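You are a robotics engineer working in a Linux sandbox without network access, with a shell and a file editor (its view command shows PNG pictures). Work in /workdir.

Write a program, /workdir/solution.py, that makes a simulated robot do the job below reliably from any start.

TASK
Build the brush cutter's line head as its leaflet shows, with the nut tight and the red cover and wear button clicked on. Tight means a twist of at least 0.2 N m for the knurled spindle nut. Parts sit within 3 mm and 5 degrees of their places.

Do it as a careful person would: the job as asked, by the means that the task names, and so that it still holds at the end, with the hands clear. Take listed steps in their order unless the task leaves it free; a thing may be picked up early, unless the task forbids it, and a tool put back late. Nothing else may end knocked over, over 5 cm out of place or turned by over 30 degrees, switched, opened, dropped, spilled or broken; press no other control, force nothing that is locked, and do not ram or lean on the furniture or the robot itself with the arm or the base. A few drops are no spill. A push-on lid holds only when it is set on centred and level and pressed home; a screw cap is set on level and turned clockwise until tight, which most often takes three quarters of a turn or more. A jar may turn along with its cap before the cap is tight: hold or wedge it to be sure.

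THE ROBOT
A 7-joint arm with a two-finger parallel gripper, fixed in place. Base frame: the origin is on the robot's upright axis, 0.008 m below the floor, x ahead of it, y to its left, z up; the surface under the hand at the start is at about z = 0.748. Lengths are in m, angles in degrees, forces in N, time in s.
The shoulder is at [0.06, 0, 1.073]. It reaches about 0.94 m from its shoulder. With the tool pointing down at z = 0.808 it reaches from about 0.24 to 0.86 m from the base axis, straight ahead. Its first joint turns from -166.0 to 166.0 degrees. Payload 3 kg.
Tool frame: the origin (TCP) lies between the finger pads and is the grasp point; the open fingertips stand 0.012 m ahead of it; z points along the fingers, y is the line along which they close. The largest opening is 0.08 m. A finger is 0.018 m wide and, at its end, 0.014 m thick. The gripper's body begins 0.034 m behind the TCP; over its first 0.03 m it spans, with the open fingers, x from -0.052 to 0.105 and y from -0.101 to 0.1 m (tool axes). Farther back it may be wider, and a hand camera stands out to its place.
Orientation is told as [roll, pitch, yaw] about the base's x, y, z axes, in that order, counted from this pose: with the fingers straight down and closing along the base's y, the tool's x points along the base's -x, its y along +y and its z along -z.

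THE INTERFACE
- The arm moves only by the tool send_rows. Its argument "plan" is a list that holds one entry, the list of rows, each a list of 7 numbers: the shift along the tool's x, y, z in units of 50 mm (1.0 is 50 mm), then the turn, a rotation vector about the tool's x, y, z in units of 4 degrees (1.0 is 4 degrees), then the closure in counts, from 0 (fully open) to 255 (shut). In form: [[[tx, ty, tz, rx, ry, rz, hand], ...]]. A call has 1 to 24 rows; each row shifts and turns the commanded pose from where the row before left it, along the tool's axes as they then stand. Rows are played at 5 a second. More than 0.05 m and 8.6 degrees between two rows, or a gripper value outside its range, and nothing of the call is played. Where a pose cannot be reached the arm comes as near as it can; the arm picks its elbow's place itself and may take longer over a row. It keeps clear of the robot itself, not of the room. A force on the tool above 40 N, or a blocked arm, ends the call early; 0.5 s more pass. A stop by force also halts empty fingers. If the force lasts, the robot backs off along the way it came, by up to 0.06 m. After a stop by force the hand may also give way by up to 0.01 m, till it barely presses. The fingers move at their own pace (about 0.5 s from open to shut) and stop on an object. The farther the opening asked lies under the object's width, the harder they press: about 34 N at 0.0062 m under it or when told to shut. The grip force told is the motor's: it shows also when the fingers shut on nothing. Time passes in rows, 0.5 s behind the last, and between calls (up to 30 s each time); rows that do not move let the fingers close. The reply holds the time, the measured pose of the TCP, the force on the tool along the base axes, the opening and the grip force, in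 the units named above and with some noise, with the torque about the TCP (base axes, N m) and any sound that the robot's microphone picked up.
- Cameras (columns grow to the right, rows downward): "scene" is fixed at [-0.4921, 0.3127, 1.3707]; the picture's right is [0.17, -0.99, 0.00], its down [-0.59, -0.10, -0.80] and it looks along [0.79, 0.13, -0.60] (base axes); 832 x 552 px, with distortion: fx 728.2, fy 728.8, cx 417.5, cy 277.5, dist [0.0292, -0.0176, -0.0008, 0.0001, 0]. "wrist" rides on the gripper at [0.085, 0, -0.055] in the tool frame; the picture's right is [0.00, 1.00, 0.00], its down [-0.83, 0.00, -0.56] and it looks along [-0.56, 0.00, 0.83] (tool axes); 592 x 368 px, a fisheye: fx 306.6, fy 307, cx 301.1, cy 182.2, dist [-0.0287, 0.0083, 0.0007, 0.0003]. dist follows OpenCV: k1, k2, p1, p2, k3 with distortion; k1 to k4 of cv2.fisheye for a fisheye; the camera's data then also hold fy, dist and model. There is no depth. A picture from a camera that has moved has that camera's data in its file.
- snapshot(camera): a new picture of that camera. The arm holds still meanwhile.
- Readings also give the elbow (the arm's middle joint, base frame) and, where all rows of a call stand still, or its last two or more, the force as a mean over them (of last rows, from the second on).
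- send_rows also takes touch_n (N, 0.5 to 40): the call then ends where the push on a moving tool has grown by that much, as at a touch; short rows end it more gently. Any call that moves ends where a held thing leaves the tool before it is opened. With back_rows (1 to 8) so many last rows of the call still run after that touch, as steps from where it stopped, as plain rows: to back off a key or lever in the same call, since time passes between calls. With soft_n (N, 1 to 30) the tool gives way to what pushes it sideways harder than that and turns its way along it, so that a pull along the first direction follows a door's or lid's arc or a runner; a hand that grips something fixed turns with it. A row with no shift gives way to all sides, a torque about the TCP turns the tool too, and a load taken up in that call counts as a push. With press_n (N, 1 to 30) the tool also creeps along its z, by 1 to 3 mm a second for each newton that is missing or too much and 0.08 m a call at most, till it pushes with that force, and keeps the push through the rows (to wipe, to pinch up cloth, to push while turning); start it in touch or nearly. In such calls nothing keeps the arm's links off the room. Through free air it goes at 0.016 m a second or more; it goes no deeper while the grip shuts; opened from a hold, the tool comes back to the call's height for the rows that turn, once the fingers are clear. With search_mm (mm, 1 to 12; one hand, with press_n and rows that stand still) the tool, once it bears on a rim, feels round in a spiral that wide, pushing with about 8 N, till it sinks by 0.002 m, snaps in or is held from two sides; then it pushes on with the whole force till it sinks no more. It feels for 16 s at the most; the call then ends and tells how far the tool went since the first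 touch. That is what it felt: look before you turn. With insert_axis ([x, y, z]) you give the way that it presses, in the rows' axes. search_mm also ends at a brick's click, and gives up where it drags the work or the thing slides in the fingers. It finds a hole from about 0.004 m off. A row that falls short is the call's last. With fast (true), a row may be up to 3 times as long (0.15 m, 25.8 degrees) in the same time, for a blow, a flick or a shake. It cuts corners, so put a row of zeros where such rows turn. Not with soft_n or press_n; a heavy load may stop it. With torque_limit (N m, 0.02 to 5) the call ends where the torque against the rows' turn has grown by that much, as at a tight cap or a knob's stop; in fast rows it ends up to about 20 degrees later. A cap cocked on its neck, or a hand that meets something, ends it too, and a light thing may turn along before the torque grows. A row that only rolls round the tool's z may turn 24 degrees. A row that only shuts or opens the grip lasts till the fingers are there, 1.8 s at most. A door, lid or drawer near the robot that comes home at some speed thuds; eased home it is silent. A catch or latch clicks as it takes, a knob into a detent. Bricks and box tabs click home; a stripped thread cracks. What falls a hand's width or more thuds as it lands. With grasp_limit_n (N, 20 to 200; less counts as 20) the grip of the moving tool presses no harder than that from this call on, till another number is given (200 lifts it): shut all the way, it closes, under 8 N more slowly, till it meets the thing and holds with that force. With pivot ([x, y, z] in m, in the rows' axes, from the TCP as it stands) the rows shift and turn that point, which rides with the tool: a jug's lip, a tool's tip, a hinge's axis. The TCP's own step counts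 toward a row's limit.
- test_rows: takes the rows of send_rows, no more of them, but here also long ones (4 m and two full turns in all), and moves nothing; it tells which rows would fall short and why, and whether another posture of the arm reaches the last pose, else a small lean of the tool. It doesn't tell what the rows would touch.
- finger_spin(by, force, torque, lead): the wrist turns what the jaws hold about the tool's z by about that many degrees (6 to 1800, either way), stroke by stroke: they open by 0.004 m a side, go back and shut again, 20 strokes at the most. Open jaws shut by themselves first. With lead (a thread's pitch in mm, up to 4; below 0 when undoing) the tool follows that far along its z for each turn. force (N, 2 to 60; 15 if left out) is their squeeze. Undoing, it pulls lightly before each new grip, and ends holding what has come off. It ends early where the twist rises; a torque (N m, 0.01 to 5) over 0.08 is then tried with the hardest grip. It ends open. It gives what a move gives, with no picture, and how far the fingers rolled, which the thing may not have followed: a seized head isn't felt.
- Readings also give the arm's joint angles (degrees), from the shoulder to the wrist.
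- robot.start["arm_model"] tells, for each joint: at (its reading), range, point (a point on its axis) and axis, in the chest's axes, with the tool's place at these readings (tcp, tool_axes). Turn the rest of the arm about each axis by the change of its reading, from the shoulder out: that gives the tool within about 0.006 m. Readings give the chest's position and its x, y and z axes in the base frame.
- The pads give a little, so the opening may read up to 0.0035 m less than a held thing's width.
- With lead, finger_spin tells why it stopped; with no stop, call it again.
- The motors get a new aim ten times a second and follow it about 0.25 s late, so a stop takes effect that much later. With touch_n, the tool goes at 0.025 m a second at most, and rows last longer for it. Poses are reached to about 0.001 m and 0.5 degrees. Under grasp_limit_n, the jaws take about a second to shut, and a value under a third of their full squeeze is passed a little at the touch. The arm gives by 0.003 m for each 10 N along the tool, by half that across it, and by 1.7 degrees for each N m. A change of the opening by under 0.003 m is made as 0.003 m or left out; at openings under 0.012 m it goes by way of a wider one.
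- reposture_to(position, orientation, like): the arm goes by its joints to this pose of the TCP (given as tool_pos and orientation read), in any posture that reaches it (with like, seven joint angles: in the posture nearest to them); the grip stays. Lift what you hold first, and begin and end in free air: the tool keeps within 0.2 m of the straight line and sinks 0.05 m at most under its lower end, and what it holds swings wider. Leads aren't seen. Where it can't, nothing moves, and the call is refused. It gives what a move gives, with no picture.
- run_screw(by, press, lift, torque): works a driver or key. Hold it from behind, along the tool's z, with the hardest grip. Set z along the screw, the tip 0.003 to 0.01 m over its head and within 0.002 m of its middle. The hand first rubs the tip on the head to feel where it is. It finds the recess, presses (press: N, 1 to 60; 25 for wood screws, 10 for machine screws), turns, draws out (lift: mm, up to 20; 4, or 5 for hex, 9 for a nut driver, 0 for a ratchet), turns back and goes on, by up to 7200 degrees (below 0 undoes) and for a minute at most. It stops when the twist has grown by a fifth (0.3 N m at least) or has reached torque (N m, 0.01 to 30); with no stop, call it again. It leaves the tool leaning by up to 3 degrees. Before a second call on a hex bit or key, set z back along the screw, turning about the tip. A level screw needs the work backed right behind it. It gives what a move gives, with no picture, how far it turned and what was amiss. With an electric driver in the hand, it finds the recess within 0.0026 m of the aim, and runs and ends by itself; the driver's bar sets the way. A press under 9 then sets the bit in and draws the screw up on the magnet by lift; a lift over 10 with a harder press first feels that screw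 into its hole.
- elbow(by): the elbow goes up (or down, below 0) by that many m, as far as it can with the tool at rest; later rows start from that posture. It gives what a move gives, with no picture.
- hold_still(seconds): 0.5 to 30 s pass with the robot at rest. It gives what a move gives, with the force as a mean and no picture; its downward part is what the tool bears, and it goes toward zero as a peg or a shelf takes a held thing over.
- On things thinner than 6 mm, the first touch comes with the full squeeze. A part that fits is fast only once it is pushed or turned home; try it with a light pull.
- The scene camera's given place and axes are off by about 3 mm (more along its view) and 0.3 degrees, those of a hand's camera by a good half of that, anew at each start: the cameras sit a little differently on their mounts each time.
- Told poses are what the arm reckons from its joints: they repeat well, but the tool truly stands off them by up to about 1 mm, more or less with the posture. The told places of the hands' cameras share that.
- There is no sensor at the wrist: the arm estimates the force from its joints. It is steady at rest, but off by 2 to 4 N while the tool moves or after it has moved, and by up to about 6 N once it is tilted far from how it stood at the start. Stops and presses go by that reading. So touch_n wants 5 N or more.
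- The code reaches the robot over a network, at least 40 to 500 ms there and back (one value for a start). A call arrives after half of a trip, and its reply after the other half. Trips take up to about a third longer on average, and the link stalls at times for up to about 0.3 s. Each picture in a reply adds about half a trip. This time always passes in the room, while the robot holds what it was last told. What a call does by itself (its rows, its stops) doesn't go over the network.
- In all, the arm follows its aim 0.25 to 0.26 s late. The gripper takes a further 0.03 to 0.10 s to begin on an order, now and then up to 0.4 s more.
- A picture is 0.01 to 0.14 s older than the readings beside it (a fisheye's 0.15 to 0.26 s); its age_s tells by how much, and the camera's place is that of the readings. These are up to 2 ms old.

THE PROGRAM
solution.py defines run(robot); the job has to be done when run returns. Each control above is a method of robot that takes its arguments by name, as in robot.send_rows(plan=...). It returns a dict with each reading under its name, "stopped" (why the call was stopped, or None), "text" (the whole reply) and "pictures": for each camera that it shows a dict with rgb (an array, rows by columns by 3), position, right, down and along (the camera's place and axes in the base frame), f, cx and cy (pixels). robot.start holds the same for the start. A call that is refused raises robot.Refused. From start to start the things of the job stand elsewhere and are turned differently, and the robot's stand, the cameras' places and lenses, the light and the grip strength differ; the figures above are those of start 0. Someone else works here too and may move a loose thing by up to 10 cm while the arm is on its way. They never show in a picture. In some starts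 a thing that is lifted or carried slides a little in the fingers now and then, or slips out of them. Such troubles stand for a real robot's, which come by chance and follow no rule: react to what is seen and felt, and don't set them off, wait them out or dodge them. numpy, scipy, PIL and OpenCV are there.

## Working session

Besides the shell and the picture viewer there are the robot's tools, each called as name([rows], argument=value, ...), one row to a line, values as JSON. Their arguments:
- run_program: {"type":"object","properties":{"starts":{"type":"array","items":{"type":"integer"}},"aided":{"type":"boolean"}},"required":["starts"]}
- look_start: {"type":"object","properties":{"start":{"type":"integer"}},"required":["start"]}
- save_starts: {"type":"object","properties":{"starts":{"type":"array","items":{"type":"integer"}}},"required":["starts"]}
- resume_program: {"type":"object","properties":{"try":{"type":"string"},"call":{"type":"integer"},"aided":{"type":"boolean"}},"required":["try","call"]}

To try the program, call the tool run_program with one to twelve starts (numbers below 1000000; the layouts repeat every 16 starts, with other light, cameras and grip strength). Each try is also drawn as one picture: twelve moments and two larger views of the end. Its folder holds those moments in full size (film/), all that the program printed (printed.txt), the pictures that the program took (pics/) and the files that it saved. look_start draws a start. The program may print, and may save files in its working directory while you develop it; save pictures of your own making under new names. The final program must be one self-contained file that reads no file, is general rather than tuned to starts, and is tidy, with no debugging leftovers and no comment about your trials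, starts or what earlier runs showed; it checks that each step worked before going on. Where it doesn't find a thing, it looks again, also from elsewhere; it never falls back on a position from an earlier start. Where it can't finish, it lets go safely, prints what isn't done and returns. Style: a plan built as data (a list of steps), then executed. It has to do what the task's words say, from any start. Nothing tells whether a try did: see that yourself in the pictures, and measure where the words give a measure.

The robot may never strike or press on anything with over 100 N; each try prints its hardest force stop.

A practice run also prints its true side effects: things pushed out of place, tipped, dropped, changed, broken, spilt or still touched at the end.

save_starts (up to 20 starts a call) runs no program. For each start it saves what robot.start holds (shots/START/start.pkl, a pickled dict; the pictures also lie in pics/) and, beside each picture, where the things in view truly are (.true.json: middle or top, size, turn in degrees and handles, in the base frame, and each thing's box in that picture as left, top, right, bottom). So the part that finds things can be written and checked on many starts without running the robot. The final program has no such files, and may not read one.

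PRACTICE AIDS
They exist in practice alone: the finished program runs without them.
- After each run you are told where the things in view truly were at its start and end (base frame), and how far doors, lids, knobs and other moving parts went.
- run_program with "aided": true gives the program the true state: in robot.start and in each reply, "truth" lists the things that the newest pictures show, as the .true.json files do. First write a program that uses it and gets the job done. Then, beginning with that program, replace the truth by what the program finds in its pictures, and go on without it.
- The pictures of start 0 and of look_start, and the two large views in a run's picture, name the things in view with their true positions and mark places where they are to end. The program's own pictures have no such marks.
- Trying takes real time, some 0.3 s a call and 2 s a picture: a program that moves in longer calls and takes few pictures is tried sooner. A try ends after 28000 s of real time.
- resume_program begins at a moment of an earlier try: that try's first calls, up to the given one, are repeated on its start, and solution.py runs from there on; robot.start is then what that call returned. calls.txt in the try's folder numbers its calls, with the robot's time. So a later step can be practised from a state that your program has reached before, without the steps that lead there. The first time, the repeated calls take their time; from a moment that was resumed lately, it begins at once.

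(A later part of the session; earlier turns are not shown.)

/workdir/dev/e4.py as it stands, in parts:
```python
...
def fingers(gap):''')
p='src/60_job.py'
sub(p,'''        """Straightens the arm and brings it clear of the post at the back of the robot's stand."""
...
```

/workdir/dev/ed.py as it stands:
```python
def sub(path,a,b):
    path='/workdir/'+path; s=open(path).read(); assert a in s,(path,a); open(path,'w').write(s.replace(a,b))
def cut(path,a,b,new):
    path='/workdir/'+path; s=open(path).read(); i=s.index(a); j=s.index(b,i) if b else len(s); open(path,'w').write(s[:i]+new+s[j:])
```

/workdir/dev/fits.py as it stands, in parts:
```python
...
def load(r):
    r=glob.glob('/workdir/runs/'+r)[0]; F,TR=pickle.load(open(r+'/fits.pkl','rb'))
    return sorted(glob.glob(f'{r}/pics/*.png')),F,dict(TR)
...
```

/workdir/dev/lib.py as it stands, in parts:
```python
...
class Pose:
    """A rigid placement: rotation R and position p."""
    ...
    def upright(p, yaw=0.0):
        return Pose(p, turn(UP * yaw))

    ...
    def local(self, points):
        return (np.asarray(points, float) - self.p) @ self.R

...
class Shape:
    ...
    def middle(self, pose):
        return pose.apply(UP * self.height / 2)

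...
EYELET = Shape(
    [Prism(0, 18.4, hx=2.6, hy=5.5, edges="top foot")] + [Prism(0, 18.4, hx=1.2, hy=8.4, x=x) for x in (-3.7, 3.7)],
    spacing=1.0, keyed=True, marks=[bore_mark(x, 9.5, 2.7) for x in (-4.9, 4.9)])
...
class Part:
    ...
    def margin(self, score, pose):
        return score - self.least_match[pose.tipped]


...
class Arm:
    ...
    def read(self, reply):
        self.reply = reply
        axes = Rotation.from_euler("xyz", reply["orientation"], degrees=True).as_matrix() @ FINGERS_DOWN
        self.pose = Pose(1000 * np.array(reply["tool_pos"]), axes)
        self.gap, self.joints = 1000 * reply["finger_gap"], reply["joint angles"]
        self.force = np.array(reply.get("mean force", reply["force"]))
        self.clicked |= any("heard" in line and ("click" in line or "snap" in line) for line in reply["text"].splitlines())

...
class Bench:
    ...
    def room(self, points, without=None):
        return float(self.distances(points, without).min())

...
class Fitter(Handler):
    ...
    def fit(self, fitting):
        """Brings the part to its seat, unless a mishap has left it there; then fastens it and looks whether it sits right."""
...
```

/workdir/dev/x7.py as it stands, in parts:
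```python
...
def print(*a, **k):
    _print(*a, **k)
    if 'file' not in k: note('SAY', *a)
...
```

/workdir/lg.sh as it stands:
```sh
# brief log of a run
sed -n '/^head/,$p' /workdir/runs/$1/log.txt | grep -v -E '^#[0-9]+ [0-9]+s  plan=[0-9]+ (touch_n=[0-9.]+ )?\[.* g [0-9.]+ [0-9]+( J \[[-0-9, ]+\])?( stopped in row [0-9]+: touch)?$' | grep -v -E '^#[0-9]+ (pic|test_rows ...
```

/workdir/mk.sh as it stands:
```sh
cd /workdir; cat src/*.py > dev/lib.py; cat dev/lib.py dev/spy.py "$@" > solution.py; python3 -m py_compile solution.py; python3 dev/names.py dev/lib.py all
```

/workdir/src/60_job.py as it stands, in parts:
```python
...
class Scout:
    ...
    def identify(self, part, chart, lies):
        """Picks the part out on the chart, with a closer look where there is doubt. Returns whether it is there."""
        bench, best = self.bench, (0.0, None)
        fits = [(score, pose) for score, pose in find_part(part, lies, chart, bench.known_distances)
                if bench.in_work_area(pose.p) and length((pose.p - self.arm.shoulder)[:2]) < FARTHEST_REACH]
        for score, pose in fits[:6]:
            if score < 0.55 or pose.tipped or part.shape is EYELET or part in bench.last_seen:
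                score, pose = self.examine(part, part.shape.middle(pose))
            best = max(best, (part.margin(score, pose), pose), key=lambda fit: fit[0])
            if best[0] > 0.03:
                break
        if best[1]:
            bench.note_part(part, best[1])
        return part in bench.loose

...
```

run_program(starts=[806112,411553,170546,802131,839060,78629,148710,651143,650648,469641,136058,141867], aided=true)

```text
start 806112: the program ran to its end; ended at 756 s after 401 calls; force stops 0; side effects: none; picture: runs/068_start806112/film.png
truly, at the start (base frame, m): grass cup middle [0.237, 0.379, 0.754], turned 17.0 degrees; drive plate middle [-0.03, 0.656, 0.754], turned 68.0 degrees; spool housing middle [0.019, 0.451, 0.766], turned 132.0 degrees; line eyelet middle [0.388, 0.59, 0.758], turned 94.0 degrees; line eyelet middle [0.095, 0.751, 0.758], turned -101.0 degrees; bump spring middle [0.432, 0.426, 0.759], turned -51.0 degrees; wound line spool middle [0.354, 0.468, 0.767], turned -177.0 degrees; bump knob middle [0.53, 0.341, 0.762], turned 105.0 degrees; knurled spindle nut middle [0.146, 0.406, 0.759], turned -153.0 degrees; spool cover middle [0.499, 0.516, 0.758], turned -31.0 degrees; wear button middle [0.098, 0.597, 0.756], turned -59.0 degrees; line head leaflet middle [0.344, 0.768, 0.881], turned -5.0 degrees
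truly, at the end (base frame, m): spool housing middle [0.24, 0.51, 0.831], turned 173.0 degrees; line eyelet middle [0.196, 0.516, 0.839], turned -7.0 degrees; line eyelet middle [0.284, 0.505, 0.839], turned -7.0 degrees; bump knob middle [0.241, 0.511, 0.859], turned 138.0 degrees; spool cover middle [0.24, 0.51, 0.853], turned -7.0 degrees; wear button middle [0.241, 0.511, 0.874], turned -76.0 degrees; line head leaflet middle [0.344, 0.768, 0.881], turned -5.0 degrees
The line head is built.

start 411553: the program ran to its end; ended at 739 s after 437 calls; force stops 0; side effects: none; picture: runs/068_start411553/film.png
truly, at the start (base frame, m): grass cup middle [0.359, 0.21, 0.745], turned 140.0 degrees; drive plate middle [0.312, 0.525, 0.744], turned 10.0 degrees; spool housing middle [0.448, 0.438, 0.756], turned -27.0 degrees; line eyelet middle [0.38, 0.509, 0.748], turned -26.0 degrees; line eyelet middle [0.474, 0.187, 0.748], turned -139.0 degrees; bump spring middle [0.548, 0.022, 0.749], turned 152.0 degrees; wound line spool middle [0.599, 0.132, 0.758], turned -33.0 degrees; bump knob middle [0.688, 0.032, 0.752], turned 11.0 degrees; knurled spindle nut middle [0.254, 0.298, 0.75], turned 54.0 degrees; spool cover middle [0.775, 0.141, 0.749], turned -144.0 degrees; wear button middle [0.553, 0.407, 0.746], turned -36.0 degrees; base gasket middle [0.723, -0.084, 0.754], turned -42.0 degrees; cylinder head middle [0.82, 0.003, 0.752], turned -42.0 degrees
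truly, at the end (base frame, m): spool housing middle [0.497, 0.279, 0.822], turned -42.0 degrees; line eyelet middle [0.464, 0.308, 0.829], turned -42.0 degrees; bump knob middle [0.498, 0.279, 0.849], turned 38.0 degrees; spool cover middle [0.497, 0.279, 0.844], turned -126.0 degrees; wear button middle [0.498, 0.279, 0.865], turned -38.0 degrees; line head leaflet middle [0.682, 0.485, 0.871], turned -40.0 degrees
Trying to fit the grass cup: it slipped out of the fingers.
Trying to fit the bump spring: it slipped out of the fingers.
The line head is built.

start 170546: the program ran to its end; ended at 671 s after 395 calls; force stops 0; side effects: none; picture: runs/068_start170546/film.png
truly, at the start (base frame, m): grass cup middle [0.35, 0.378, 0.754], turned 124.0 degrees; drive plate middle [0.121, 0.699, 0.754], turned 139.0 degrees; spool housing middle [0.049, 0.5, 0.766], turned -21.0 degrees; line eyelet middle [0.167, 0.621, 0.757], turned 43.0 degrees; line eyelet middle [0.158, 0.491, 0.757], turned 3.0 degrees; bump spring middle [0.465, 0.534, 0.758], turned -39.0 degrees; wound line spool middle [0.355, 0.491, 0.767], turned -135.0 degrees; bump knob middle [0.232, 0.489, 0.762], turned 21.0 degrees; knurled spindle nut middle [0.263, 0.415, 0.759], turned -14.0 degrees; spool cover middle [0.62, 0.583, 0.758], turned 160.0 degrees; wear button middle [0.509, 0.467, 0.755], turned 28.0 degrees
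truly, at the end (base frame, m): spool housing middle [0.327, 0.578, 0.831], turned 0.0 degrees; line eyelet middle [0.283, 0.579, 0.839], turned 0.0 degrees; bump knob middle [0.327, 0.579, 0.859], turned 20.0 degrees; spool cover middle [0.327, 0.578, 0.853], turned 180.0 degrees; wear button middle [0.327, 0.579, 0.874], turned 47.0 degrees; line head leaflet middle [0.408, 0.812, 0.881], turned -8.0 degrees
The line head is built.

start 802131: the program ran to its end; ended at 890 s after 487 calls; force stops 0; side effects: none; picture: runs/068_start802131/film.png
truly, at the start (base frame, m): grass cup middle [0.448, 0.4, 0.739], turned 44.0 degrees; drive plate middle [0.387, 0.232, 0.739], turned 156.0 degrees; spool housing middle [0.278, 0.398, 0.751], turned -118.0 degrees; line eyelet middle [0.639, 0.415, 0.743], turned -159.0 degrees; line eyelet middle [0.482, 0.707, 0.743], turned 128.0 degrees; bump spring middle [0.645, 0.325, 0.744], turned -160.0 degrees; wound line spool middle [0.485, 0.261, 0.752], turned -108.0 degrees; bump knob middle [0.571, 0.105, 0.747], turned -52.0 degrees; knurled spindle nut middle [0.409, 0.577, 0.744], turned -12.0 degrees; spool cover middle [0.77, 0.16, 0.743], turned -34.0 degrees; wear button middle [0.658, 0.255, 0.741], turned 159.0 degrees; line head leaflet middle [0.744, 0.503, 0.866], turned -44.0 degrees
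truly, at the end (base frame, m): spool housing middle [0.516, 0.344, 0.816], turned 140.0 degrees; line eyelet middle [0.482, 0.373, 0.824], turned -41.0 degrees; line eyelet middle [0.549, 0.316, 0.824], turned 139.0 degrees; bump knob middle [0.516, 0.345, 0.844], turned -45.0 degrees; spool cover middle [0.516, 0.344, 0.838], turned 5.0 degrees; wear button middle [0.516, 0.345, 0.859], turned 178.0 degrees; line head leaflet middle [0.744, 0.503, 0.866], turned -44.0 degrees
truly, parts that move: door lever turns from 0 (shut) to 40 (open) degrees: -0 at the start, -0 to -0 on the way, -0 at the end
Trying to fit the drive plate: it slipped out of the fingers.
Trying to fit the bump knob: it slipped out of the fingers.
The line head is built.

start 839060: the program ran to its end; ended at 752 s after 394 calls; force stops 0; side effects: none; picture: runs/068_start839060/film.png
truly, at the start (base frame, m): grass cup middle [0.487, 0.174, 0.753], turned -179.0 degrees; drive plate middle [0.28, 0.356, 0.753], turned -85.0 degrees; spool housing middle [0.412, 0.446, 0.765], turned -104.0 degrees; line eyelet middle [0.527, 0.473, 0.757], turned -59.0 degrees; line eyelet middle [0.471, 0.551, 0.757], turned 159.0 degrees; bump spring middle [0.426, 0.293, 0.758], turned 97.0 degrees; wound line spool middle [0.613, 0.164, 0.766], turned 66.0 degrees; bump knob middle [0.737, 0.279, 0.761], turned -157.0 degrees; knurled spindle nut middle [0.438, 0.602, 0.758], turned 138.0 degrees; spool cover middle [0.83, 0.17, 0.757], turned -158.0 degrees; wear button middle [0.505, 0.273, 0.755], turned 122.0 degrees
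truly, at the end (base frame, m): spool housing middle [0.565, 0.314, 0.83], turned 141.0 degrees; line eyelet middle [0.531, 0.343, 0.838], turned -40.0 degrees; line eyelet middle [0.599, 0.286, 0.838], turned 141.0 degrees; bump knob middle [0.565, 0.315, 0.858], turned -147.0 degrees; spool cover middle [0.565, 0.314, 0.852], turned -138.0 degrees; wear button middle [0.565, 0.315, 0.874], turned 112.0 degrees; line head leaflet middle [0.784, 0.478, 0.88], turned -42.0 degrees
The line head is built.

start 78629: the program ran to its end; ended at 1157 s after 600 calls; force stops 0; side effects: none; picture: runs/068_start78629/film.png
truly, at the start (base frame, m): grass cup middle [0.341, 0.344, 0.738], turned 157.0 degrees; drive plate middle [0.5, 0.57, 0.737], turned 41.0 degrees; spool housing middle [0.432, 0.403, 0.749], turned -137.0 degrees; line eyelet middle [0.68, 0.122, 0.741], turned 82.0 degrees; line eyelet middle [0.517, 0.195, 0.741], turned 62.0 degrees; bump spring middle [0.633, -0.025, 0.742], turned 108.0 degrees; wound line spool middle [0.596, 0.148, 0.751], turned -146.0 degrees; bump knob middle [0.443, 0.152, 0.745], turned 146.0 degrees; knurled spindle nut middle [0.455, 0.291, 0.743], turned -145.0 degrees; spool cover middle [0.719, 0.021, 0.742], turned -151.0 degrees; wear button middle [0.662, 0.205, 0.739], turned 73.0 degrees
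truly, at the end (base frame, m): spool housing middle [0.561, 0.252, 0.815], turned 134.0 degrees; line eyelet middle [0.591, 0.219, 0.822], turned 134.0 degrees; line eyelet middle [0.531, 0.284, 0.822], turned 134.0 degrees; bump knob middle [0.561, 0.252, 0.842], turned 149.0 degrees; spool cover middle [0.561, 0.252, 0.837], turned -127.0 degrees; wear button middle [0.561, 0.252, 0.858], turned -23.0 degrees; line head leaflet middle [0.751, 0.449, 0.864], turned -52.0 degrees
Trying to fit the spindle nut: it is nowhere to be seen.
Trying to fit the spindle nut: it is nowhere to be seen.
The line head is built.

start 148710: the program ran to its end; ended at 812 s after 455 calls; force stops 0; side effects: none; picture: runs/068_start148710/film.png
truly, at the start (base frame, m): grass cup middle [0.455, 0.18, 0.744], turned -143.0 degrees; drive plate middle [0.416, 0.334, 0.744], turned -23.0 degrees; spool housing middle [0.481, 0.438, 0.756], turned -162.0 degrees; line eyelet middle [0.752, 0.313, 0.747], turned -114.0 degrees; line eyelet middle [0.312, 0.395, 0.747], turned -73.0 degrees; bump spring middle [0.524, 0.145, 0.748], turned 103.0 degrees; wound line spool middle [0.747, 0.166, 0.757], turned 137.0 degrees; bump knob middle [0.568, 0.094, 0.752], turned -38.0 degrees; knurled spindle nut middle [0.568, 0.376, 0.749], turned -171.0 degrees; spool cover middle [0.78, 0.024, 0.748], turned -149.0 degrees; wear button middle [0.498, 0.261, 0.745], turned -36.0 degrees
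truly, at the end (base frame, m): spool housing middle [0.602, 0.265, 0.821], turned 130.0 degrees; line eyelet middle [0.632, 0.232, 0.828], turned -50.0 degrees; line eyelet middle [0.574, 0.299, 0.828], turned -50.0 degrees; bump knob middle [0.603, 0.266, 0.849], turned -18.0 degrees; spool cover middle [0.602, 0.265, 0.843], turned -119.0 degrees; wear button middle [0.603, 0.266, 0.864], turned -47.0 degrees; line head leaflet middle [0.797, 0.476, 0.871], turned -55.0 degrees
Trying to fit the spool housing: it slipped out of the fingers.
Trying to fit the line spool: it slipped out of the fingers.
The line head is built.

start 651143: the program ran to its end; ended at 768 s after 395 calls; force stops 0; side effects: none; picture: runs/068_start651143/film.png
truly, at the start (base frame, m): grass cup middle [0.236, 0.441, 0.751], turned -87.0 degrees; drive plate middle [0.408, 0.353, 0.751], turned 54.0 degrees; spool housing middle [0.392, 0.535, 0.763], turned -57.0 degrees; line eyelet middle [0.286, 0.489, 0.755], turned 169.0 degrees; line eyelet middle [0.572, 0.274, 0.755], turned -164.0 degrees; bump spring middle [0.445, 0.428, 0.756], turned -139.0 degrees; wound line spool middle [0.686, 0.169, 0.764], turned 161.0 degrees; bump knob middle [0.654, 0.292, 0.759], turned -34.0 degrees; knurled spindle nut middle [0.479, 0.596, 0.756], turned -113.0 degrees; spool cover middle [0.792, 0.235, 0.755], turned -30.0 degrees; wear button middle [0.703, 0.374, 0.753], turned 103.0 degrees; base gasket middle [0.793, 0.034, 0.761], turned -40.0 degrees
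truly, at the end (base frame, m): spool housing middle [0.554, 0.387, 0.828], turned -41.0 degrees; line eyelet middle [0.52, 0.417, 0.836], turned 138.0 degrees; bump knob middle [0.554, 0.388, 0.856], turned -1.0 degrees; spool cover middle [0.554, 0.387, 0.851], turned -10.0 degrees; wear button middle [0.554, 0.388, 0.872], turned -47.0 degrees; line head leaflet middle [0.726, 0.58, 0.878], turned -39.0 degrees
The line head is built.

start 650648: the program ran to its end; ended at 689 s after 396 calls; force stops 0; side effects: none; picture: runs/068_start650648/film.png
truly, at the start (base frame, m): grass cup middle [0.096, 0.552, 0.749], turned -94.0 degrees; drive plate middle [0.007, 0.37, 0.749], turned 83.0 degrees; spool housing middle [0.12, 0.428, 0.761], turned -5.0 degrees; line eyelet middle [0.344, 0.658, 0.752], turned 19.0 degrees; line eyelet middle [0.016, 0.629, 0.752], turned 66.0 degrees; bump spring middle [0.412, 0.6, 0.753], turned 53.0 degrees; wound line spool middle [0.513, 0.353, 0.762], turned -54.0 degrees; bump knob middle [0.202, 0.58, 0.757], turned 86.0 degrees; knurled spindle nut middle [0.478, 0.569, 0.754], turned -117.0 degrees; spool cover middle [0.353, 0.386, 0.753], turned -170.0 degrees; wear button middle [0.472, 0.452, 0.75], turned 95.0 degrees; base gasket middle [0.703, 0.365, 0.758], turned -5.0 degrees
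truly, at the end (base frame, m): spool housing middle [0.305, 0.52, 0.826], turned -4.0 degrees; line eyelet middle [0.26, 0.524, 0.833], turned -4.0 degrees; bump knob middle [0.305, 0.521, 0.853], turned 142.0 degrees; spool cover middle [0.305, 0.52, 0.848], turned -166.0 degrees; wear button middle [0.305, 0.521, 0.869], turned 110.0 degrees; line head leaflet middle [0.357, 0.797, 0.875], turned -10.0 degrees
The line head is built.

start 469641: the program ran to its end; ended at 1977 s after 858 calls; force stops 0; side effects: none; picture: runs/068_start469641/film.png
truly, at the start (base frame, m): grass cup middle [0.393, 0.398, 0.738], turned -129.0 degrees; drive plate middle [0.092, 0.62, 0.738], turned -52.0 degrees; spool housing middle [0.091, 0.477, 0.75], turned -35.0 degrees; line eyelet middle [-0.008, 0.409, 0.741], turned -35.0 degrees; line eyelet middle [0.115, 0.765, 0.741], turned 153.0 degrees; bump spring middle [0.202, 0.464, 0.742], turned -48.0 degrees; wound line spool middle [0.431, 0.525, 0.751], turned 154.0 degrees; bump knob middle [0.267, 0.466, 0.746], turned -81.0 degrees; knurled spindle nut middle [0.192, 0.533, 0.743], turned 87.0 degrees; spool cover middle [0.57, 0.571, 0.742], turned 168.0 degrees; wear button middle [0.492, 0.415, 0.739], turned 62.0 degrees; line head leaflet middle [0.389, 0.817, 0.864], turned -6.0 degrees
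truly, at the end (base frame, m): grass cup middle [0.295, 0.578, 0.788], turned -112.0 degrees; spool housing middle [0.295, 0.578, 0.815], turned -4.0 degrees; line eyelet middle [0.243, 0.578, 0.749], turned -5.0 degrees; line eyelet middle [0.251, 0.582, 0.822], turned 175.0 degrees; bump spring middle [0.202, 0.464, 0.742], turned -48.0 degrees; wound line spool middle [0.431, 0.525, 0.751], turned 154.0 degrees; bump knob middle [0.267, 0.466, 0.746], turned -81.0 degrees; knurled spindle nut middle [0.295, 0.578, 0.812], turned 93.0 degrees; spool cover middle [0.57, 0.571, 0.742], turned 168.0 degrees; wear button middle [0.492, 0.415, 0.739], turned 62.0 degrees; base gasket middle [0.697, 0.433, 0.748], turned -3.0 degrees; copper head gasket middle [0.787, 0.428, 0.747], turned -3.0 degrees; cylinder head middle [0.72, 0.562, 0.746], turned -3.0 degrees; cylinder barrel middle [0.824, 0.553, 0.756], turned -3.0 degrees; yellow nut driver middle [0.965, 0.387, 0.747], turned -3.0 degrees
Trying to fit the drive plate: the fingers did not get hold of it.
Trying to fit the drive plate: it slipped out of the fingers.
Trying to fit the first eyelet: it slipped out of the fingers.
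Trying to fit the first eyelet: it is nowhere to be seen.
Trying to fit the second eyelet: it is nowhere to be seen.
Trying to fit the second eyelet: it is nowhere to be seen.
Trying to fit the second eyelet: it is nowhere to be seen.
Trying to fit the second eyelet: it is nowhere to be seen.
Trying to fit the second eyelet: it is nowhere to be seen.
Trying to fit the second eyelet: it is nowhere to be seen.
Trying to fit the second eyelet: it is nowhere to be seen.
Not done: fit the second eyelet, fit the bump spring, fit the line spool, fit the bump knob, fit the spool cover, fit the wear button.

start 136058: the program ran to its end; ended at 714 s after 391 calls; force stops 0; side effects: none; picture: runs/068_start136058/film.png
truly, at the start (base frame, m): grass cup middle [0.437, 0.259, 0.742], turned 97.0 degrees; drive plate middle [0.327, 0.269, 0.742], turned 130.0 degrees; spool housing middle [0.414, 0.428, 0.754], turned -78.0 degrees; line eyelet middle [0.317, 0.466, 0.746], turned 125.0 degrees; line eyelet middle [0.205, 0.282, 0.746], turned -172.0 degrees; bump spring middle [0.548, 0.356, 0.747], turned 65.0 degrees; wound line spool middle [0.5, 0.074, 0.755], turned 142.0 degrees; bump knob middle [0.645, 0.07, 0.75], turned -49.0 degrees; knurled spindle nut middle [0.365, 0.212, 0.747], turned -168.0 degrees; spool cover middle [0.778, 0.031, 0.746], turned 150.0 degrees; wear button middle [0.619, 0.158, 0.744], turned -146.0 degrees
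truly, at the end (base frame, m): spool housing middle [0.525, 0.226, 0.819], turned -45.0 degrees; line eyelet middle [0.494, 0.257, 0.827], turned 135.0 degrees; line eyelet middle [0.557, 0.195, 0.827], turned 135.0 degrees; bump knob middle [0.526, 0.226, 0.847], turned -34.0 degrees; spool cover middle [0.525, 0.226, 0.841], turned 175.0 degrees; wear button middle [0.526, 0.226, 0.863], turned 129.0 degrees; line head leaflet middle [0.757, 0.38, 0.869], turned -39.0 degrees
The line head is built.

start 141867: the program ran to its end; ended at 900 s after 473 calls; force stops 0; side effects: none; picture: runs/068_start141867/film.png
truly, at the start (base frame, m): grass cup middle [0.126, 0.637, 0.745], turned -66.0 degrees; drive plate middle [-0.015, 0.721, 0.745], turned -175.0 degrees; spool housing middle [0.093, 0.477, 0.757], turned -26.0 degrees; line eyelet middle [0.239, 0.461, 0.749], turned -93.0 degrees; line eyelet middle [0.044, 0.771, 0.749], turned 128.0 degrees; bump spring middle [0.37, 0.498, 0.75], turned -51.0 degrees; wound line spool middle [0.452, 0.627, 0.758], turned 119.0 degrees; bump knob middle [0.405, 0.39, 0.753], turned -128.0 degrees; knurled spindle nut middle [0.083, 0.38, 0.75], turned 27.0 degrees; spool cover middle [0.525, 0.5, 0.749], turned -173.0 degrees; wear button middle [0.325, 0.409, 0.747], turned 124.0 degrees; base gasket middle [0.668, 0.41, 0.755], turned 0.0 degrees
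truly, at the end (base frame, m): spool housing middle [0.258, 0.529, 0.822], turned 0.0 degrees; line eyelet middle [0.214, 0.53, 0.83], turned 180.0 degrees; bump knob middle [0.258, 0.529, 0.85], turned -108.0 degrees; spool cover middle [0.258, 0.529, 0.844], turned -145.0 degrees; wear button middle [0.258, 0.529, 0.866], turned 116.0 degrees; line head leaflet middle [0.295, 0.808, 0.872], turned -2.0 degrees
Trying to fit the second eyelet: it slipped out of the fingers.
Trying to fit the spool cover: it slipped out of the fingers.
Trying to fit the wear button: it slipped out of the fingers.
The line head is built.
```

```bash
cd /workdir; python3 dev/sum.py 068
```

```text
78629: cup pla p4 eye/t90 eye/t90 hou nut S U:eye[-57. -80. 10.] tilt 0 pic 51 !it is nowhere to be se! S U:eye[-57. -80. 10.] tilt 0 pic 84 !it is nowhere to be se! nut T0.46 eye/l12 eye eye p3 spr p4 spo kno cov but
136058: cup pla S U:pla[-241. -131. 6.] tilt 0 pic 30 pla spr hou nut T0.41 eye eye spr spo kno cov but
141867: cup pla eye/l12 eye/l30 hou nut T0.54 eye eye !it slipped out of the! S U:eye[-202. 42. 10.] tilt 0 pic 55 eye p4 spr spo kno cov !it slipped out of the! S U:cov[171. -8. 10.] tilt 0 pic 82 cov S U:cov[172. -80. 10.] tilt 0 pic 88 cov but !it slipped out of the! S U:but[ 58. -96. 8.] tilt 0 pic 100 but
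148710: cup pla eye hou !it slipped out of the! S U:hou[-209. 21. 18.] tilt 0 pic 38 hou S U:hou[-206. 83. 18.] tilt 0 pic 44 hou slid2.1 nut T0.51 eye p5 eye spr slid1.4 p8 spo !it slipped out of the! S U:spo[110. 5. 19.] tilt 0 pic 78 spo kno cov but
170546: cup pla spo cov/l12 hou nut T0.43 eye eye spr spo kno cov but
411553: cup !it slipped out of the! cup S U:cup[ -56. -143. 7.] tilt 0 pic 27 cup pla eye hou p2 nut T0.32 eye eye p4 spr !it slipped out of the! S spr p2 spo kno cov but
469641: cup pla !the fingers did not ge! pla S U:pla[-241. 94. 6.] tilt 0 pic 33 pla !it slipped out of the! pla hou nut T0.37 eye !it slipped out of the! S U:eye[-52. -4. 17.] tilt 0 pic 77 !it is nowhere to be se! S U:eye[-52. -4. 17.] tilt 0 pic 128 U:eye[-191. 175. 9.] tilt 0 pic 128 eye S !it is nowhere to be se! S !it is nowhere to be se! S !it is nowhere to be se! S !it is nowhere to be se! S !it is nowhere to be se! S !it is nowhere to be se! S !it is nowhere to be se!
650648: cup pla eye hou nut T0.39 eye p4 eye p4 spr spo kno cov but
651143: cup pla hou nut T0.32 eye p2 eye spr spo kno cov but
802131: cup pla !it slipped out of the! S U:pla[ -21. -170. 7.] tilt 0 pic 31 pla eye eye/l12 spo hou nut T0.42 p4 eye p5 eye p10 spr spo kno !it slipped out of the! S U:kno[ 76. -87. 15.] tilt 0 pic 81 kno cov but
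806112: cup pla eye eye/l38 hou nut T0.28 eye eye spr p2 spo kno cov but
839060: cup pla but/l12 hou nut T0.34 eye eye spr p2 spo kno cov but
```

```bash
cd /workdir; sh lg.sh 068_start78629 | grep -v test_rows | sed -n 1,75p | cut -c1-150; grep -A12 'TAKE first eyelet' runs/068_start469641/log.txt | head -16 | cut -c1-260
```

```text
head [560.83 251.87 731.2 ] -46.0 [-2.04 -0.43  2.08 -0.06  0.09  0.16]
EXAMINE bump spring 17 [ 250. -140.   10.] 0.53 tilt 0
EXAMINE first eyelet 19 [ 11. -72.   9.] 0.25 tilt 0
EXAMINE first eyelet 21 [177.  -5.   9.] 0.49 tilt 0
EXAMINE second eyelet 23 [ 11. -72.   9.] -0.13 tilt 90
EXAMINE second eyelet 25 [ 343. -236.    9.] -0.24 tilt 0
EXAMINE second eyelet 27 [  53. -223.    9.] -0.15 tilt 90
EXAMINE second eyelet 29 [-116.  -60.    9.] 0.38 tilt 90
TAKE grass cup [-218.  -95.   -0.] tilt 0 lean 0 twist -1 w 57 cost 0
  bias 31 0.66 [-0.04  0.6  -0.09  0.   -0.15  0.  ] true [-0.6  0.4 -1. ] 0
  slip 32 0.55 [-0.1  -0.27 -0.33 -0.   -0.11  0.  ] true [ 0.4 -0.2 -0.7] 0
  over 1.4 [-0.25 -0.12]
INSPECT grass cup 0.72 [-0.38  0.31 -0.33] -0.0 true (array([0. , 0.2, 1. ]), 0)
TAKE drive plate [-270.  176.    0.] tilt 0 lean 0 twist 81 w 44 cost 12
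  bias 36 0.94 [-0.49  0.43  0.17 -0.    0.26 -0.  ] true [-0.6 -0.5 -1.1] 0
  slip 37 0.87 [-0.02 -0.08 -0.26  0.    0.09  0.  ] true [-0.6 -0.3 -0.5] 0
  over 13.4 [-0.07 -0.49]
  over 12.9 [-0.21 -0.1 ]
  over 13.6 [-0.14 -0.17]
  over 4.0 [-0.09 -0.66]
INSPECT drive plate 0.87 [-0.43 -0.08  0.73] 1.0 true (array([-0.7, -0.5,  1.1]), 0)
TAKE second eyelet [-102.  -62.    8.] tilt 90 lean 0 twist -52 w 18 cost 38
TAKE second eyelet [-100.  -61.    8.] tilt 90 lean 0 twist -68 w 18 cost 56
  bias 42 0.16 [ 0.56 -0.95  8.49 -0.    0.   -0.  ] true [-38.1 -34.9  -1.5] 0
TAKE spool housing [-197.   12.    0.] tilt 0 lean 0 twist 45 w 4 cost 9
  bias 44 0.69 [-0.35 -0.15  1.02  0.    0.06 -0.  ] true [-0.1 -0.6 -0.8] 0
  slip 45 0.71 [-0.36  0.2  -0.44  0.    0.06  0.  ] true [ 0.4 -0.4 -0.2] 0
  over 0.2 [-0.41  0.48]
INSPECT spool housing 0.79 [ 0.21  0.02 -0.29] -0.2 true (array([0. , 0.2, 1.3]), 0)
TAKE spindle nut [-101.  -49.   -0.] tilt 0 lean 0 twist -16 w 25 cost 5
SEARCH spindle nut
  UNKNOWN line eyelet [-57. -80.  10.] tilt 0 pic 51
EXAMINE spindle nut 53 [-302.  -76.   13.] 0.03 tilt 180
EXAMINE spindle nut 55 [-302.  -31.   13.] 0.04 tilt 135
EXAMINE spindle nut 57 [ 66. -86.  13.] -0.00 tilt 180
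EXAMINE spindle nut 59 [-130.  159.   13.] -0.09 tilt 90
EXAMINE spindle nut 61 [-38. -40.  13.] 0.26 tilt 90
EXAMINE spindle nut 63 [-120. -231.   13.] 0.15 tilt 90
#185 403s reposture_to position=[0.43540025292929674, 0.18880116653093565, 1.088468539866473] orientation=[-0.0011133700882745771, 0.00691588172552039
UNWIND [25.8, -22.9, 0.8, 139.9, 0.5, 63.0, -0.7]
EXAMINE spindle nut 71 [ 344. -247.   13.] 0.08 tilt 180
EXAMINE spindle nut 73 [389.  -1.  13.] 0.30 tilt 90
EXAMINE spindle nut 75 [-55. -87.  13.] 0.21 tilt 90
EXAMINE spindle nut 77 [  37. -241.   13.] 0.10 tilt 135
EXAMINE spindle nut 79 [157. 135.  13.] -0.16 tilt 90
EXAMINE spindle nut 81 [390.  15.  13.] 0.14 tilt 180
SAY Trying to fit the spindle nut: it is nowhere to be seen.
SEARCH spindle nut
  UNKNOWN line eyelet [-57. -80.  10.] tilt 0 pic 84
EXAMINE spindle nut 86 [-302.  -79.   13.] 0.02 tilt 180
EXAMINE spindle nut 88 [ -59. -235.   13.] -0.09 tilt 0
EXAMINE spindle nut 90 [-141.  160.   13.] -0.11 tilt 180
EXAMINE spindle nut 92 [-118. -228.   13.] 0.03 tilt 135
EXAMINE spindle nut 94 [-323.  -17.   13.] 0.09 tilt 135
EXAMINE spindle nut 96 [-80.  15.  13.] -0.11 tilt 90
EXAMINE spindle nut 104 [ 344. -247.   13.] 0.08 tilt 180
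EXAMINE spindle nut 106 [400. -11.  13.] 0.35 tilt 90
EXAMINE spindle nut 108 [  60. -241.   13.] 0.11 tilt 90
EXAMINE spindle nut 110 [ 379. -126.   13.] 0.24 tilt 90
EXAMINE spindle nut 112 [-56. -86.  13.] 0.23 tilt 90
EXAMINE spindle nut 114 [ 380. -107.   13.] 0.24 tilt 135
SAY Trying to fit the spindle nut: it is nowhere to be seen.
EXAMINE spindle nut 122 [ 103. -139.   10.] 0.79 tilt 0
EXAMINE bump spring 124 [ 250. -141.   10.] 0.54 tilt 0
EXAMINE first eyelet 126 [-56. -80.   9.] 0.50 tilt 0
EXAMINE second eyelet 128 [176.  -5.   9.] 0.49 tilt 0
TAKE spindle nut [ 102. -139.    0.] tilt 0 lean 0 twist 0 w 25 cost 0
  bias 130 0.65 [-0.15  0.69  0.33  0.    0.08  0.  ] true [ 0.4  0.2 -1.4] 0
  slip 131 0.53 [-0.   -0.39  0.46  0.   -0.1  -0.  ] true [ 0.4 -0.  -1.2] 1
  over 7.2 [-0.34  0.21]
  twist 0.46
INSPECT spindle nut 0.70 [-0.76 -0.13  0.09] 0.0 true (array([-0.7, -0.5,  0.4]), 0)
INSPECT spool housing 0.80 [ 0.01 -0.14 -0.3 ] -0.5 true (array([0. , 0.2, 1.3]), 0)
TAKE first eyelet [-57. -80.   0.] tilt 0 lean 12 twist -55 w 10 cost 34
  bias 137 0.64 [ 0.15  0.43 -0.02  0.   -0.07 -0.  ] true [ 0.6  0.3 -0.8] 0
TAKE first eyelet [-292. -188.    0.] tilt 0 lean 0 twist -43 w 10 cost 7
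#287 580s  plan=12 [-7.8, 409.0, 802.8] [0.2, 0.1, 57.0] F [-1.6, -1.8, 1.0] Tz -0.14 g 25.8 0 J [88, 13, 9, 152, -8, 14, 48]
#288 pic 71
#289 582s  plan=2 [-6.4, 408.8, 770.2] [0.1, 0.1, 55.9] F [0.1, 0.5, 1.2] Tz -0.16 g 25.8 0 J [91, 20, 6, 151, -11, 9, 52]
#290 585s  plan=8 touch_n=8 [-7.0, 409.2, 747.9] [0.1, 0.1, 56.0] F [-1.5, -0.9, 0.8] Tz -0.05 g 25.8 0 J [93, 24, 4, 150, -12, 6, 53]
#291 586s  plan=1 [-7.0, 409.1, 747.9] [0.2, 0.1, 55.5] F [-1.5, -0.3, 1.2] Tz -0.05 g 9.5 37 J [93, 24, 4, 150, -12, 6, 53]
#292 pic 72
  bias 72 0.52 [-0.29  0.19  0.26  0.   -0.02 -0.  ] true [ 0.6 -0.6 -0.1] 0
#293 588s  plan=5 [-7.1, 408.8, 791.8] [-0.2, 0.2, 55.5] F [-1.3, -0.4, 0.0] Tz -0.09 g 9.5 37 J [89, 16, 8, 152, -10, 13, 51]
#294 591s  plan=10 [148.3, 544.5, 792.1] [0.1, 0.0, 78.2] F [-1.2, -1.4, 1.1] Tz -0.12 g 9.5 37 J [68, 29, 11, 126, -12, 26, 11]
#295 594s  plan=9 [250.7, 582.9, 863.3] [0.0, 0.1, 85.5] F [-0.2, -2.3, 0.8] Tz -0.01 g 0.0 28 J [59, 28, 14, 113, -10, 40, -7] heard: thud stopped in row 9: the held thing left the tool; the commanded pose is now the measured one
SAY Trying to fit the first eyelet: it slipped out of the fingers.
#296 595s  plan=1 [250.6, 582.9, 863.5] [-0.1, 0.0, 85.4] F [-0.4, -2.1, 0.9] Tz -0.03 g 5.9 0 J [59, 28, 14, 113, -10, 40, -7]
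--
TAKE first eyelet [-190.  175.   -0.] tilt 0 lean 0 twist -25 w 10 cost 23
#418 913s  plan=22 [115.5, 765.1, 803.2] [0.2, 0.0, 61.3] F [-0.8, 0.3, 0.2] Tz -0.2 g 25.8 0 J [73, 62, 21, 64, -22, 58, 34]
```

```bash
cd /workdir; cat src/30_find.py | sed -n 1,133p
```

```text
# ---------------------------------------------------------------- finding

FIXED = 1e-3
ON_BENCH = (10, 10, FIXED, FIXED, FIXED, 10)
LEVEL = (10, 10, 10, FIXED, FIXED, 10)


def find_gear_head(view, level):
    """The best fit of the gear head to any green patch of the picture, if the bench is at about that level."""
    r, g, b = cv2.split(cv2.GaussianBlur(view.rgb, (0, 0), 1.5).astype(np.float32))
    green = cv2.morphologyEx(((g > 1.2 * r + 5) & (g > 1.1 * b)).astype(np.uint8), cv2.MORPH_CLOSE, np.ones((5, 5)))
    patches = cv2.findContours(green, cv2.RETR_EXTERNAL, cv2.CHAIN_APPROX_SIMPLE)[0]
    best = (0.0, None)
    for patch in sorted(patches, key=cv2.contourArea, reverse=True)[:4]:
        middle = view.onto_level(cv2.minAreaRect(patch)[0], level + 8) - 8 * UP
        if cv2.contourArea(patch) < 200 or length(middle[:2]) > 1000:
            continue
        guesses = [Pose.upright(middle, yaw) @ Pose((0, -29, 0)) for yaw in range(0, 360, 5)]
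        pose = refine(GEAR_HEAD, sweep(GEAR_HEAD, guesses, [view], grid(36, 2.5), 1.3)[1], [view], ON_BENCH)
        best = max(best, (match(GEAR_HEAD, pose, [view]), pose), key=lambda fit: fit[0])
    return best


def find_leaflet(views, head):
    """Fit of the leaflet's card, which leans back behind the gear head; the origin is the middle of its foot."""
    guesses = [head @ Pose.upright((x, 170, 0), yaw) @ LEAFLET_SLOPE for x in (-60, 30, 120) for yaw in range(-30, 31, 2)]
    pose = sweep(LEAFLET, guesses, views, grid(80, 4), 1.8)[1]
    guesses = [pose.nudged(np.r_[0, 0, 0, UP * yaw]) for yaw in np.arange(-3, 3.1, 0.5)]
    pose = refine(LEAFLET, sweep(LEAFLET, guesses, views, grid(16, 1.5), 1.3)[1], views, LEVEL)
    return match(LEAFLET, pose, views, 1.3), pose


def calibrate(views, head, mount, height_spread, reaches):
    """Fits the gear head's pose and the error of the wrist camera's mount together."""
    spread = (10, 10, height_spread, FIXED, FIXED, 5, 1, 1, 1.5, 0.1, 0.1, 0.1)
    for view in views:
        view.remount(mount)
    for reach in reaches:
        rates, offsets, weights = (np.concatenate(c) for c in zip(*(edge_equations(GEAR_HEAD, head, v, reach) for v in views)))
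        step = robust_solve(rates, offsets, weights, reach, spread, np.r_[np.zeros(6), mount])
        head, mount = head.nudged(step[:6]), mount + step[6:]
        for view in views:
            view.remount(mount)
    return head, mount


def nearest_views(views, point, count=2):
    """The closest views that have the point in plain sight."""
    around = point + grid(10, 10)
    return sorted((v for v in views if v.sees(around).all()), key=lambda v: length(v.pose.p - point))[:count]


class Chart:
    """A map of the bench top, made from some views, that tells where there is any detail."""
    CELL = 3.0

    def __init__(self, views, frame, low, high):
        self.views = views
        x, y = np.meshgrid(*(np.arange(a, b, self.CELL) for a, b in zip(low, high)))
        self.places = frame.apply(np.stack([x, y, 0 * x], axis=-1))
        points = self.places + 12 * UP
        total, weights = np.zeros(x.shape), np.full(x.shape, 1e-3)
        for view in views:
            weight = view.sees(points.reshape(-1, 3)).reshape(x.shape) * (300 / np.linalg.norm(points - view.pose.p, axis=2)) ** 4
            total, weights = total + weight * sample(view.busyness(), view.project(points)), weights + weight
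        self.detail = (total / weights).astype(np.float32)

    def spots(self, radius, room):
        """Places where a blob of about that radius stands out, each with its strength from 0 to 1; the strongest first.

        `room` gives the distance of points from the things that are known already.
        """
        size = 0.7 * (radius + 4) / self.CELL
        unknown = room(self.places.reshape(-1, 3) + 3 * UP).reshape(self.detail.shape) > 3
        xx, yy, xy = (ndimage.gaussian_filter(self.detail * unknown, size, order, mode="nearest") for order in ((0, 2), (2, 0), (1, 1)))
        strength = -6 * size ** 2 * ((xx + yy) / 2 + np.hypot((xx - yy) / 2, xy))
        peaks = (strength == ndimage.maximum_filter(strength, int(size) + 2)) & (strength > 0.1)
        return sorted(zip(self.places[peaks], np.minimum(strength[peaks], 1)), key=lambda spot: -spot[1])

    def crowded(self):
        """The places that are taken up by something."""
        return self.places[cv2.GaussianBlur(self.detail, (0, 0), 3) > 0.5]


def fit_resting(shape, lie, place, views, reach):
    """Fits a shape that lies as the rotation vector says, in any direction, within reach of a place."""
    pixel = length(views[0].pose.p - place) / views[0].picture["f"]
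    yaws = range(0, 180, 15) if shape is EYELET or lie[1] % 180 == lie[0] == 0 else range(0, 360, 15)
    plainly_round = shape is not EYELET and len(yaws) == 12
    for guesses, shifts, blur in (((0,) if plainly_round else yaws, grid(reach, max(1.3 * pixel, reach / 22)), 1.0),
                                  ((0,) if plainly_round and not shape.keyed else yaws, grid(3 * pixel, 0.6 * pixel), 0.6)):
        pose = sweep(shape, [shape.resting(place, turn(UP * yaw) @ turn(lie)) for yaw in guesses], views, shifts, blur)[1]
        place = np.array([*shape.middle(pose)[:2], place[2]])
    return refine(shape, pose, views, ON_BENCH, reaches=(3, 2, 2, 2))


def has_colour(part, pose, views):
    colours = (view.colour_of(pose.apply(0.6 * part.shape.height * UP), part.shape.radius) for view in views)
    return any(np.all((colour > part.colour[0]) & (colour < part.colour[1])) for colour in colours)


def find_part(part, lies, chart, room):
    """Fits of the part at the chart's spots, as (score, pose), the likeliest first."""
    fits, shape = [], part.shape
    for place, strength in chart.spots(shape.radius, room)[:16]:
        views = nearest_views(chart.views, place + 10 * UP)
        if views:
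            poses = [fit_resting(shape, lie, place, views, 0.9 * shape.radius + 2) for lie in lies]
            score, pose = max(((match(shape, pose, views), pose) for pose in poses), key=lambda fit: fit[0])
            if room(shape.middle(pose)[None])[0] > 0.5 * shape.radius - 2 and (pose.tipped or has_colour(part, pose, views)):
                fits.append((score * (strength if shape.radius < 12 else 1), pose))
    return sorted((fit for fit in fits if fit[0] > 0.25 * part.least_match[fit[1].tipped]), key=lambda fit: -fit[0])


def fit_near(shape, pose, views, shifts, spread, turns):
    """Fits a shape that lies as the pose says, but for one of the shifts and, if that would show, of the turns."""
    turns = turns if shape.keyed or 10 < pose.tilt < 170 else (0,)
    guesses = [pose.nudged(np.r_[0, 0, 0, UP * yaw]) for yaw in turns]
    guesses = [guess.shifted(shape.middle(pose) - shape.middle(guess)) for guess in guesses]
    pose = refine(shape, sweep(shape, guesses, views, shifts, 1.0)[1], views, spread)
    return match(shape, pose, views), pose


def strict_match(shape, pose, views):
    """The match after a small refit to each view, which has to hold for edges of all directions."""
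    refits = [(fit_near(shape, pose, [view], grid(2, 0.4), ON_BENCH, range(-6, 7, 3)), view) for view in views]
    return np.mean([(score, 3 * weakest_match(shape, refit, view)) for (score, refit), view in refits], axis=0).min()


def stacked(shifts, heights):
    return np.vstack([shifts + height * UP for height in heights])
```

```bash
cd /workdir; python3 - <<'E'
import glob,re
runs=slips=0
for r in sorted(glob.glob('runs/0[2-6]*/log.txt')):
    t=open(r).read()
    if 'TAKE grass cup' not in t: continue
    runs+=1; slips+=t.count('it slipped out')
    seen=set()
    for m in re.finditer(r'UNKNOWN (.*?) \[(.*?)\] tilt (\d+)',t):
        x,y,z=map(float,m[2].split())
        if abs(x)<85 and -70<y<125 and m[1] not in seen:
            seen.add(m[1]); print(r[5:-8],m[1],x,y,z,m[3],'built' if 'is built' in t else 'FAIL')
print(runs,slips)
E
```

```text
025_start100 knurled spindle nut 31.0 -9.0 81.0 91 FAIL
068_start469641 line eyelet -52.0 -4.0 17.0 0 FAIL
101 49
```

```bash
cd /workdir/dev; cat > t47.py <<'E'
from util import *
F,T=pickle.load(open('../runs/068_start78629/fits.pkl','rb'))
H=Pose.upright((560.83,251.87,731.2),-46)
for f in F:
    if f['shape']=='EYELET' and f['views'][0][0] in (28,29,40,41): 
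        p=Pose(f['p'],f['R']); print(f['who'],[v[0] for v in f['views']],H.local(EYELET.middle(p)).round(),round(p.tilt),round(f['score'],2))
E
python3 t47.py; grep -A9 'TAKE second eyelet \[-100' ../runs/068_start78629/log.txt | cut -c1-200
```

```text
fit_near [28] [-111.  -56.    9.] 0 0.25
fit_near [29] [-109.  -58.    9.] 0 0.13
fit_near [28] [-109.  -53.    5.] 90 0.3
fit_near [29] [-108.  -54.    5.] 90 0.22
fit_near [28] [-105.  -55.    8.] 90 0.24
fit_near [29] [-108.  -52.    8.] 90 0.52
fit_near [40] [-103.  -52.    8.] 90 0.33
fit_near [41] [-100.  -52.    8.] 90 0.48
TAKE second eyelet [-100.  -61.    8.] tilt 90 lean 0 twist -68 w 18 cost 56
#116 240s  plan=6 [452.1, 289.4, 800.0] [0.2, -0.1, -31.6] F [0.3, -0.5, 1.3] Tz -0.1 g 35.0 0 J [35, 21, 1, 139, -1, 20, 69]
#117 pic 41
#118 241s  plan=2 [455.0, 287.6, 767.8] [0.1, 0.0, -37.0] F [0.0, -2.7, 1.2] Tz -0.02 g 35.0 0 J [36, 26, 0, 138, 0, 16, 73]
#119 243s  plan=8 touch_n=8 [454.9, 287.6, 744.2] [0.1, 0.0, -37.0] F [0.9, -0.1, 1.7] Tz 0.08 g 35.0 0 J [36, 30, 0, 136, 0, 14, 73]
#120 244s  plan=1 [454.8, 287.6, 744.1] [0.1, 0.0, -37.0] F [0.7, -0.1, 1.6] Tz 0.07 g 24.8 43 J [36, 30, 0, 136, 0, 14, 73]
#121 pic 42
  bias 42 0.16 [ 0.56 -0.95  8.49 -0.    0.   -0.  ] true [-38.1 -34.9  -1.5] 0
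#122 test_rows every row is in reach
#123 246s  plan=5 [454.6, 287.7, 787.9] [0.1, 0.0, -37.0] F [-2.3, -2.0, 0.0] Tz -0.08 g 24.8 43 J [36, 23, 0, 138, 0, 19, 73]
```

```bash
cd /workdir/dev; cat > e5.py <<'E'
from ed import *
p='src/30_find.py'
sub(p,'''def find_part(part, lies, chart, room):''','''def lies_apart(shape, pose, room):
    """Whether the shape, in that pose, keeps out of the things that are known already."""
    return room(shape.middle(pose)[None])[0] > 0.5 * shape.radius - 2


def find_part(part, lies, chart, room):''')
sub(p,'if room(shape.middle(pose)[None])[0] > 0.5 * shape.radius - 2 and (pose.tipped','if lies_apart(shape, pose, room) and (pose.tipped')
p='src/60_job.py'
sub(p,'''            best = max(best, (part.margin(score, pose), pose), key=lambda fit: fit[0])
''','''            if lies_apart(part.shape, pose, bench.known_distances):
                best = max(best, (part.margin(score, pose), pose), key=lambda fit: fit[0])
''')
E
python3 e5.py; cd ..; sh mk.sh dev/x7.py
```

```text
unused local seat in press_home
```

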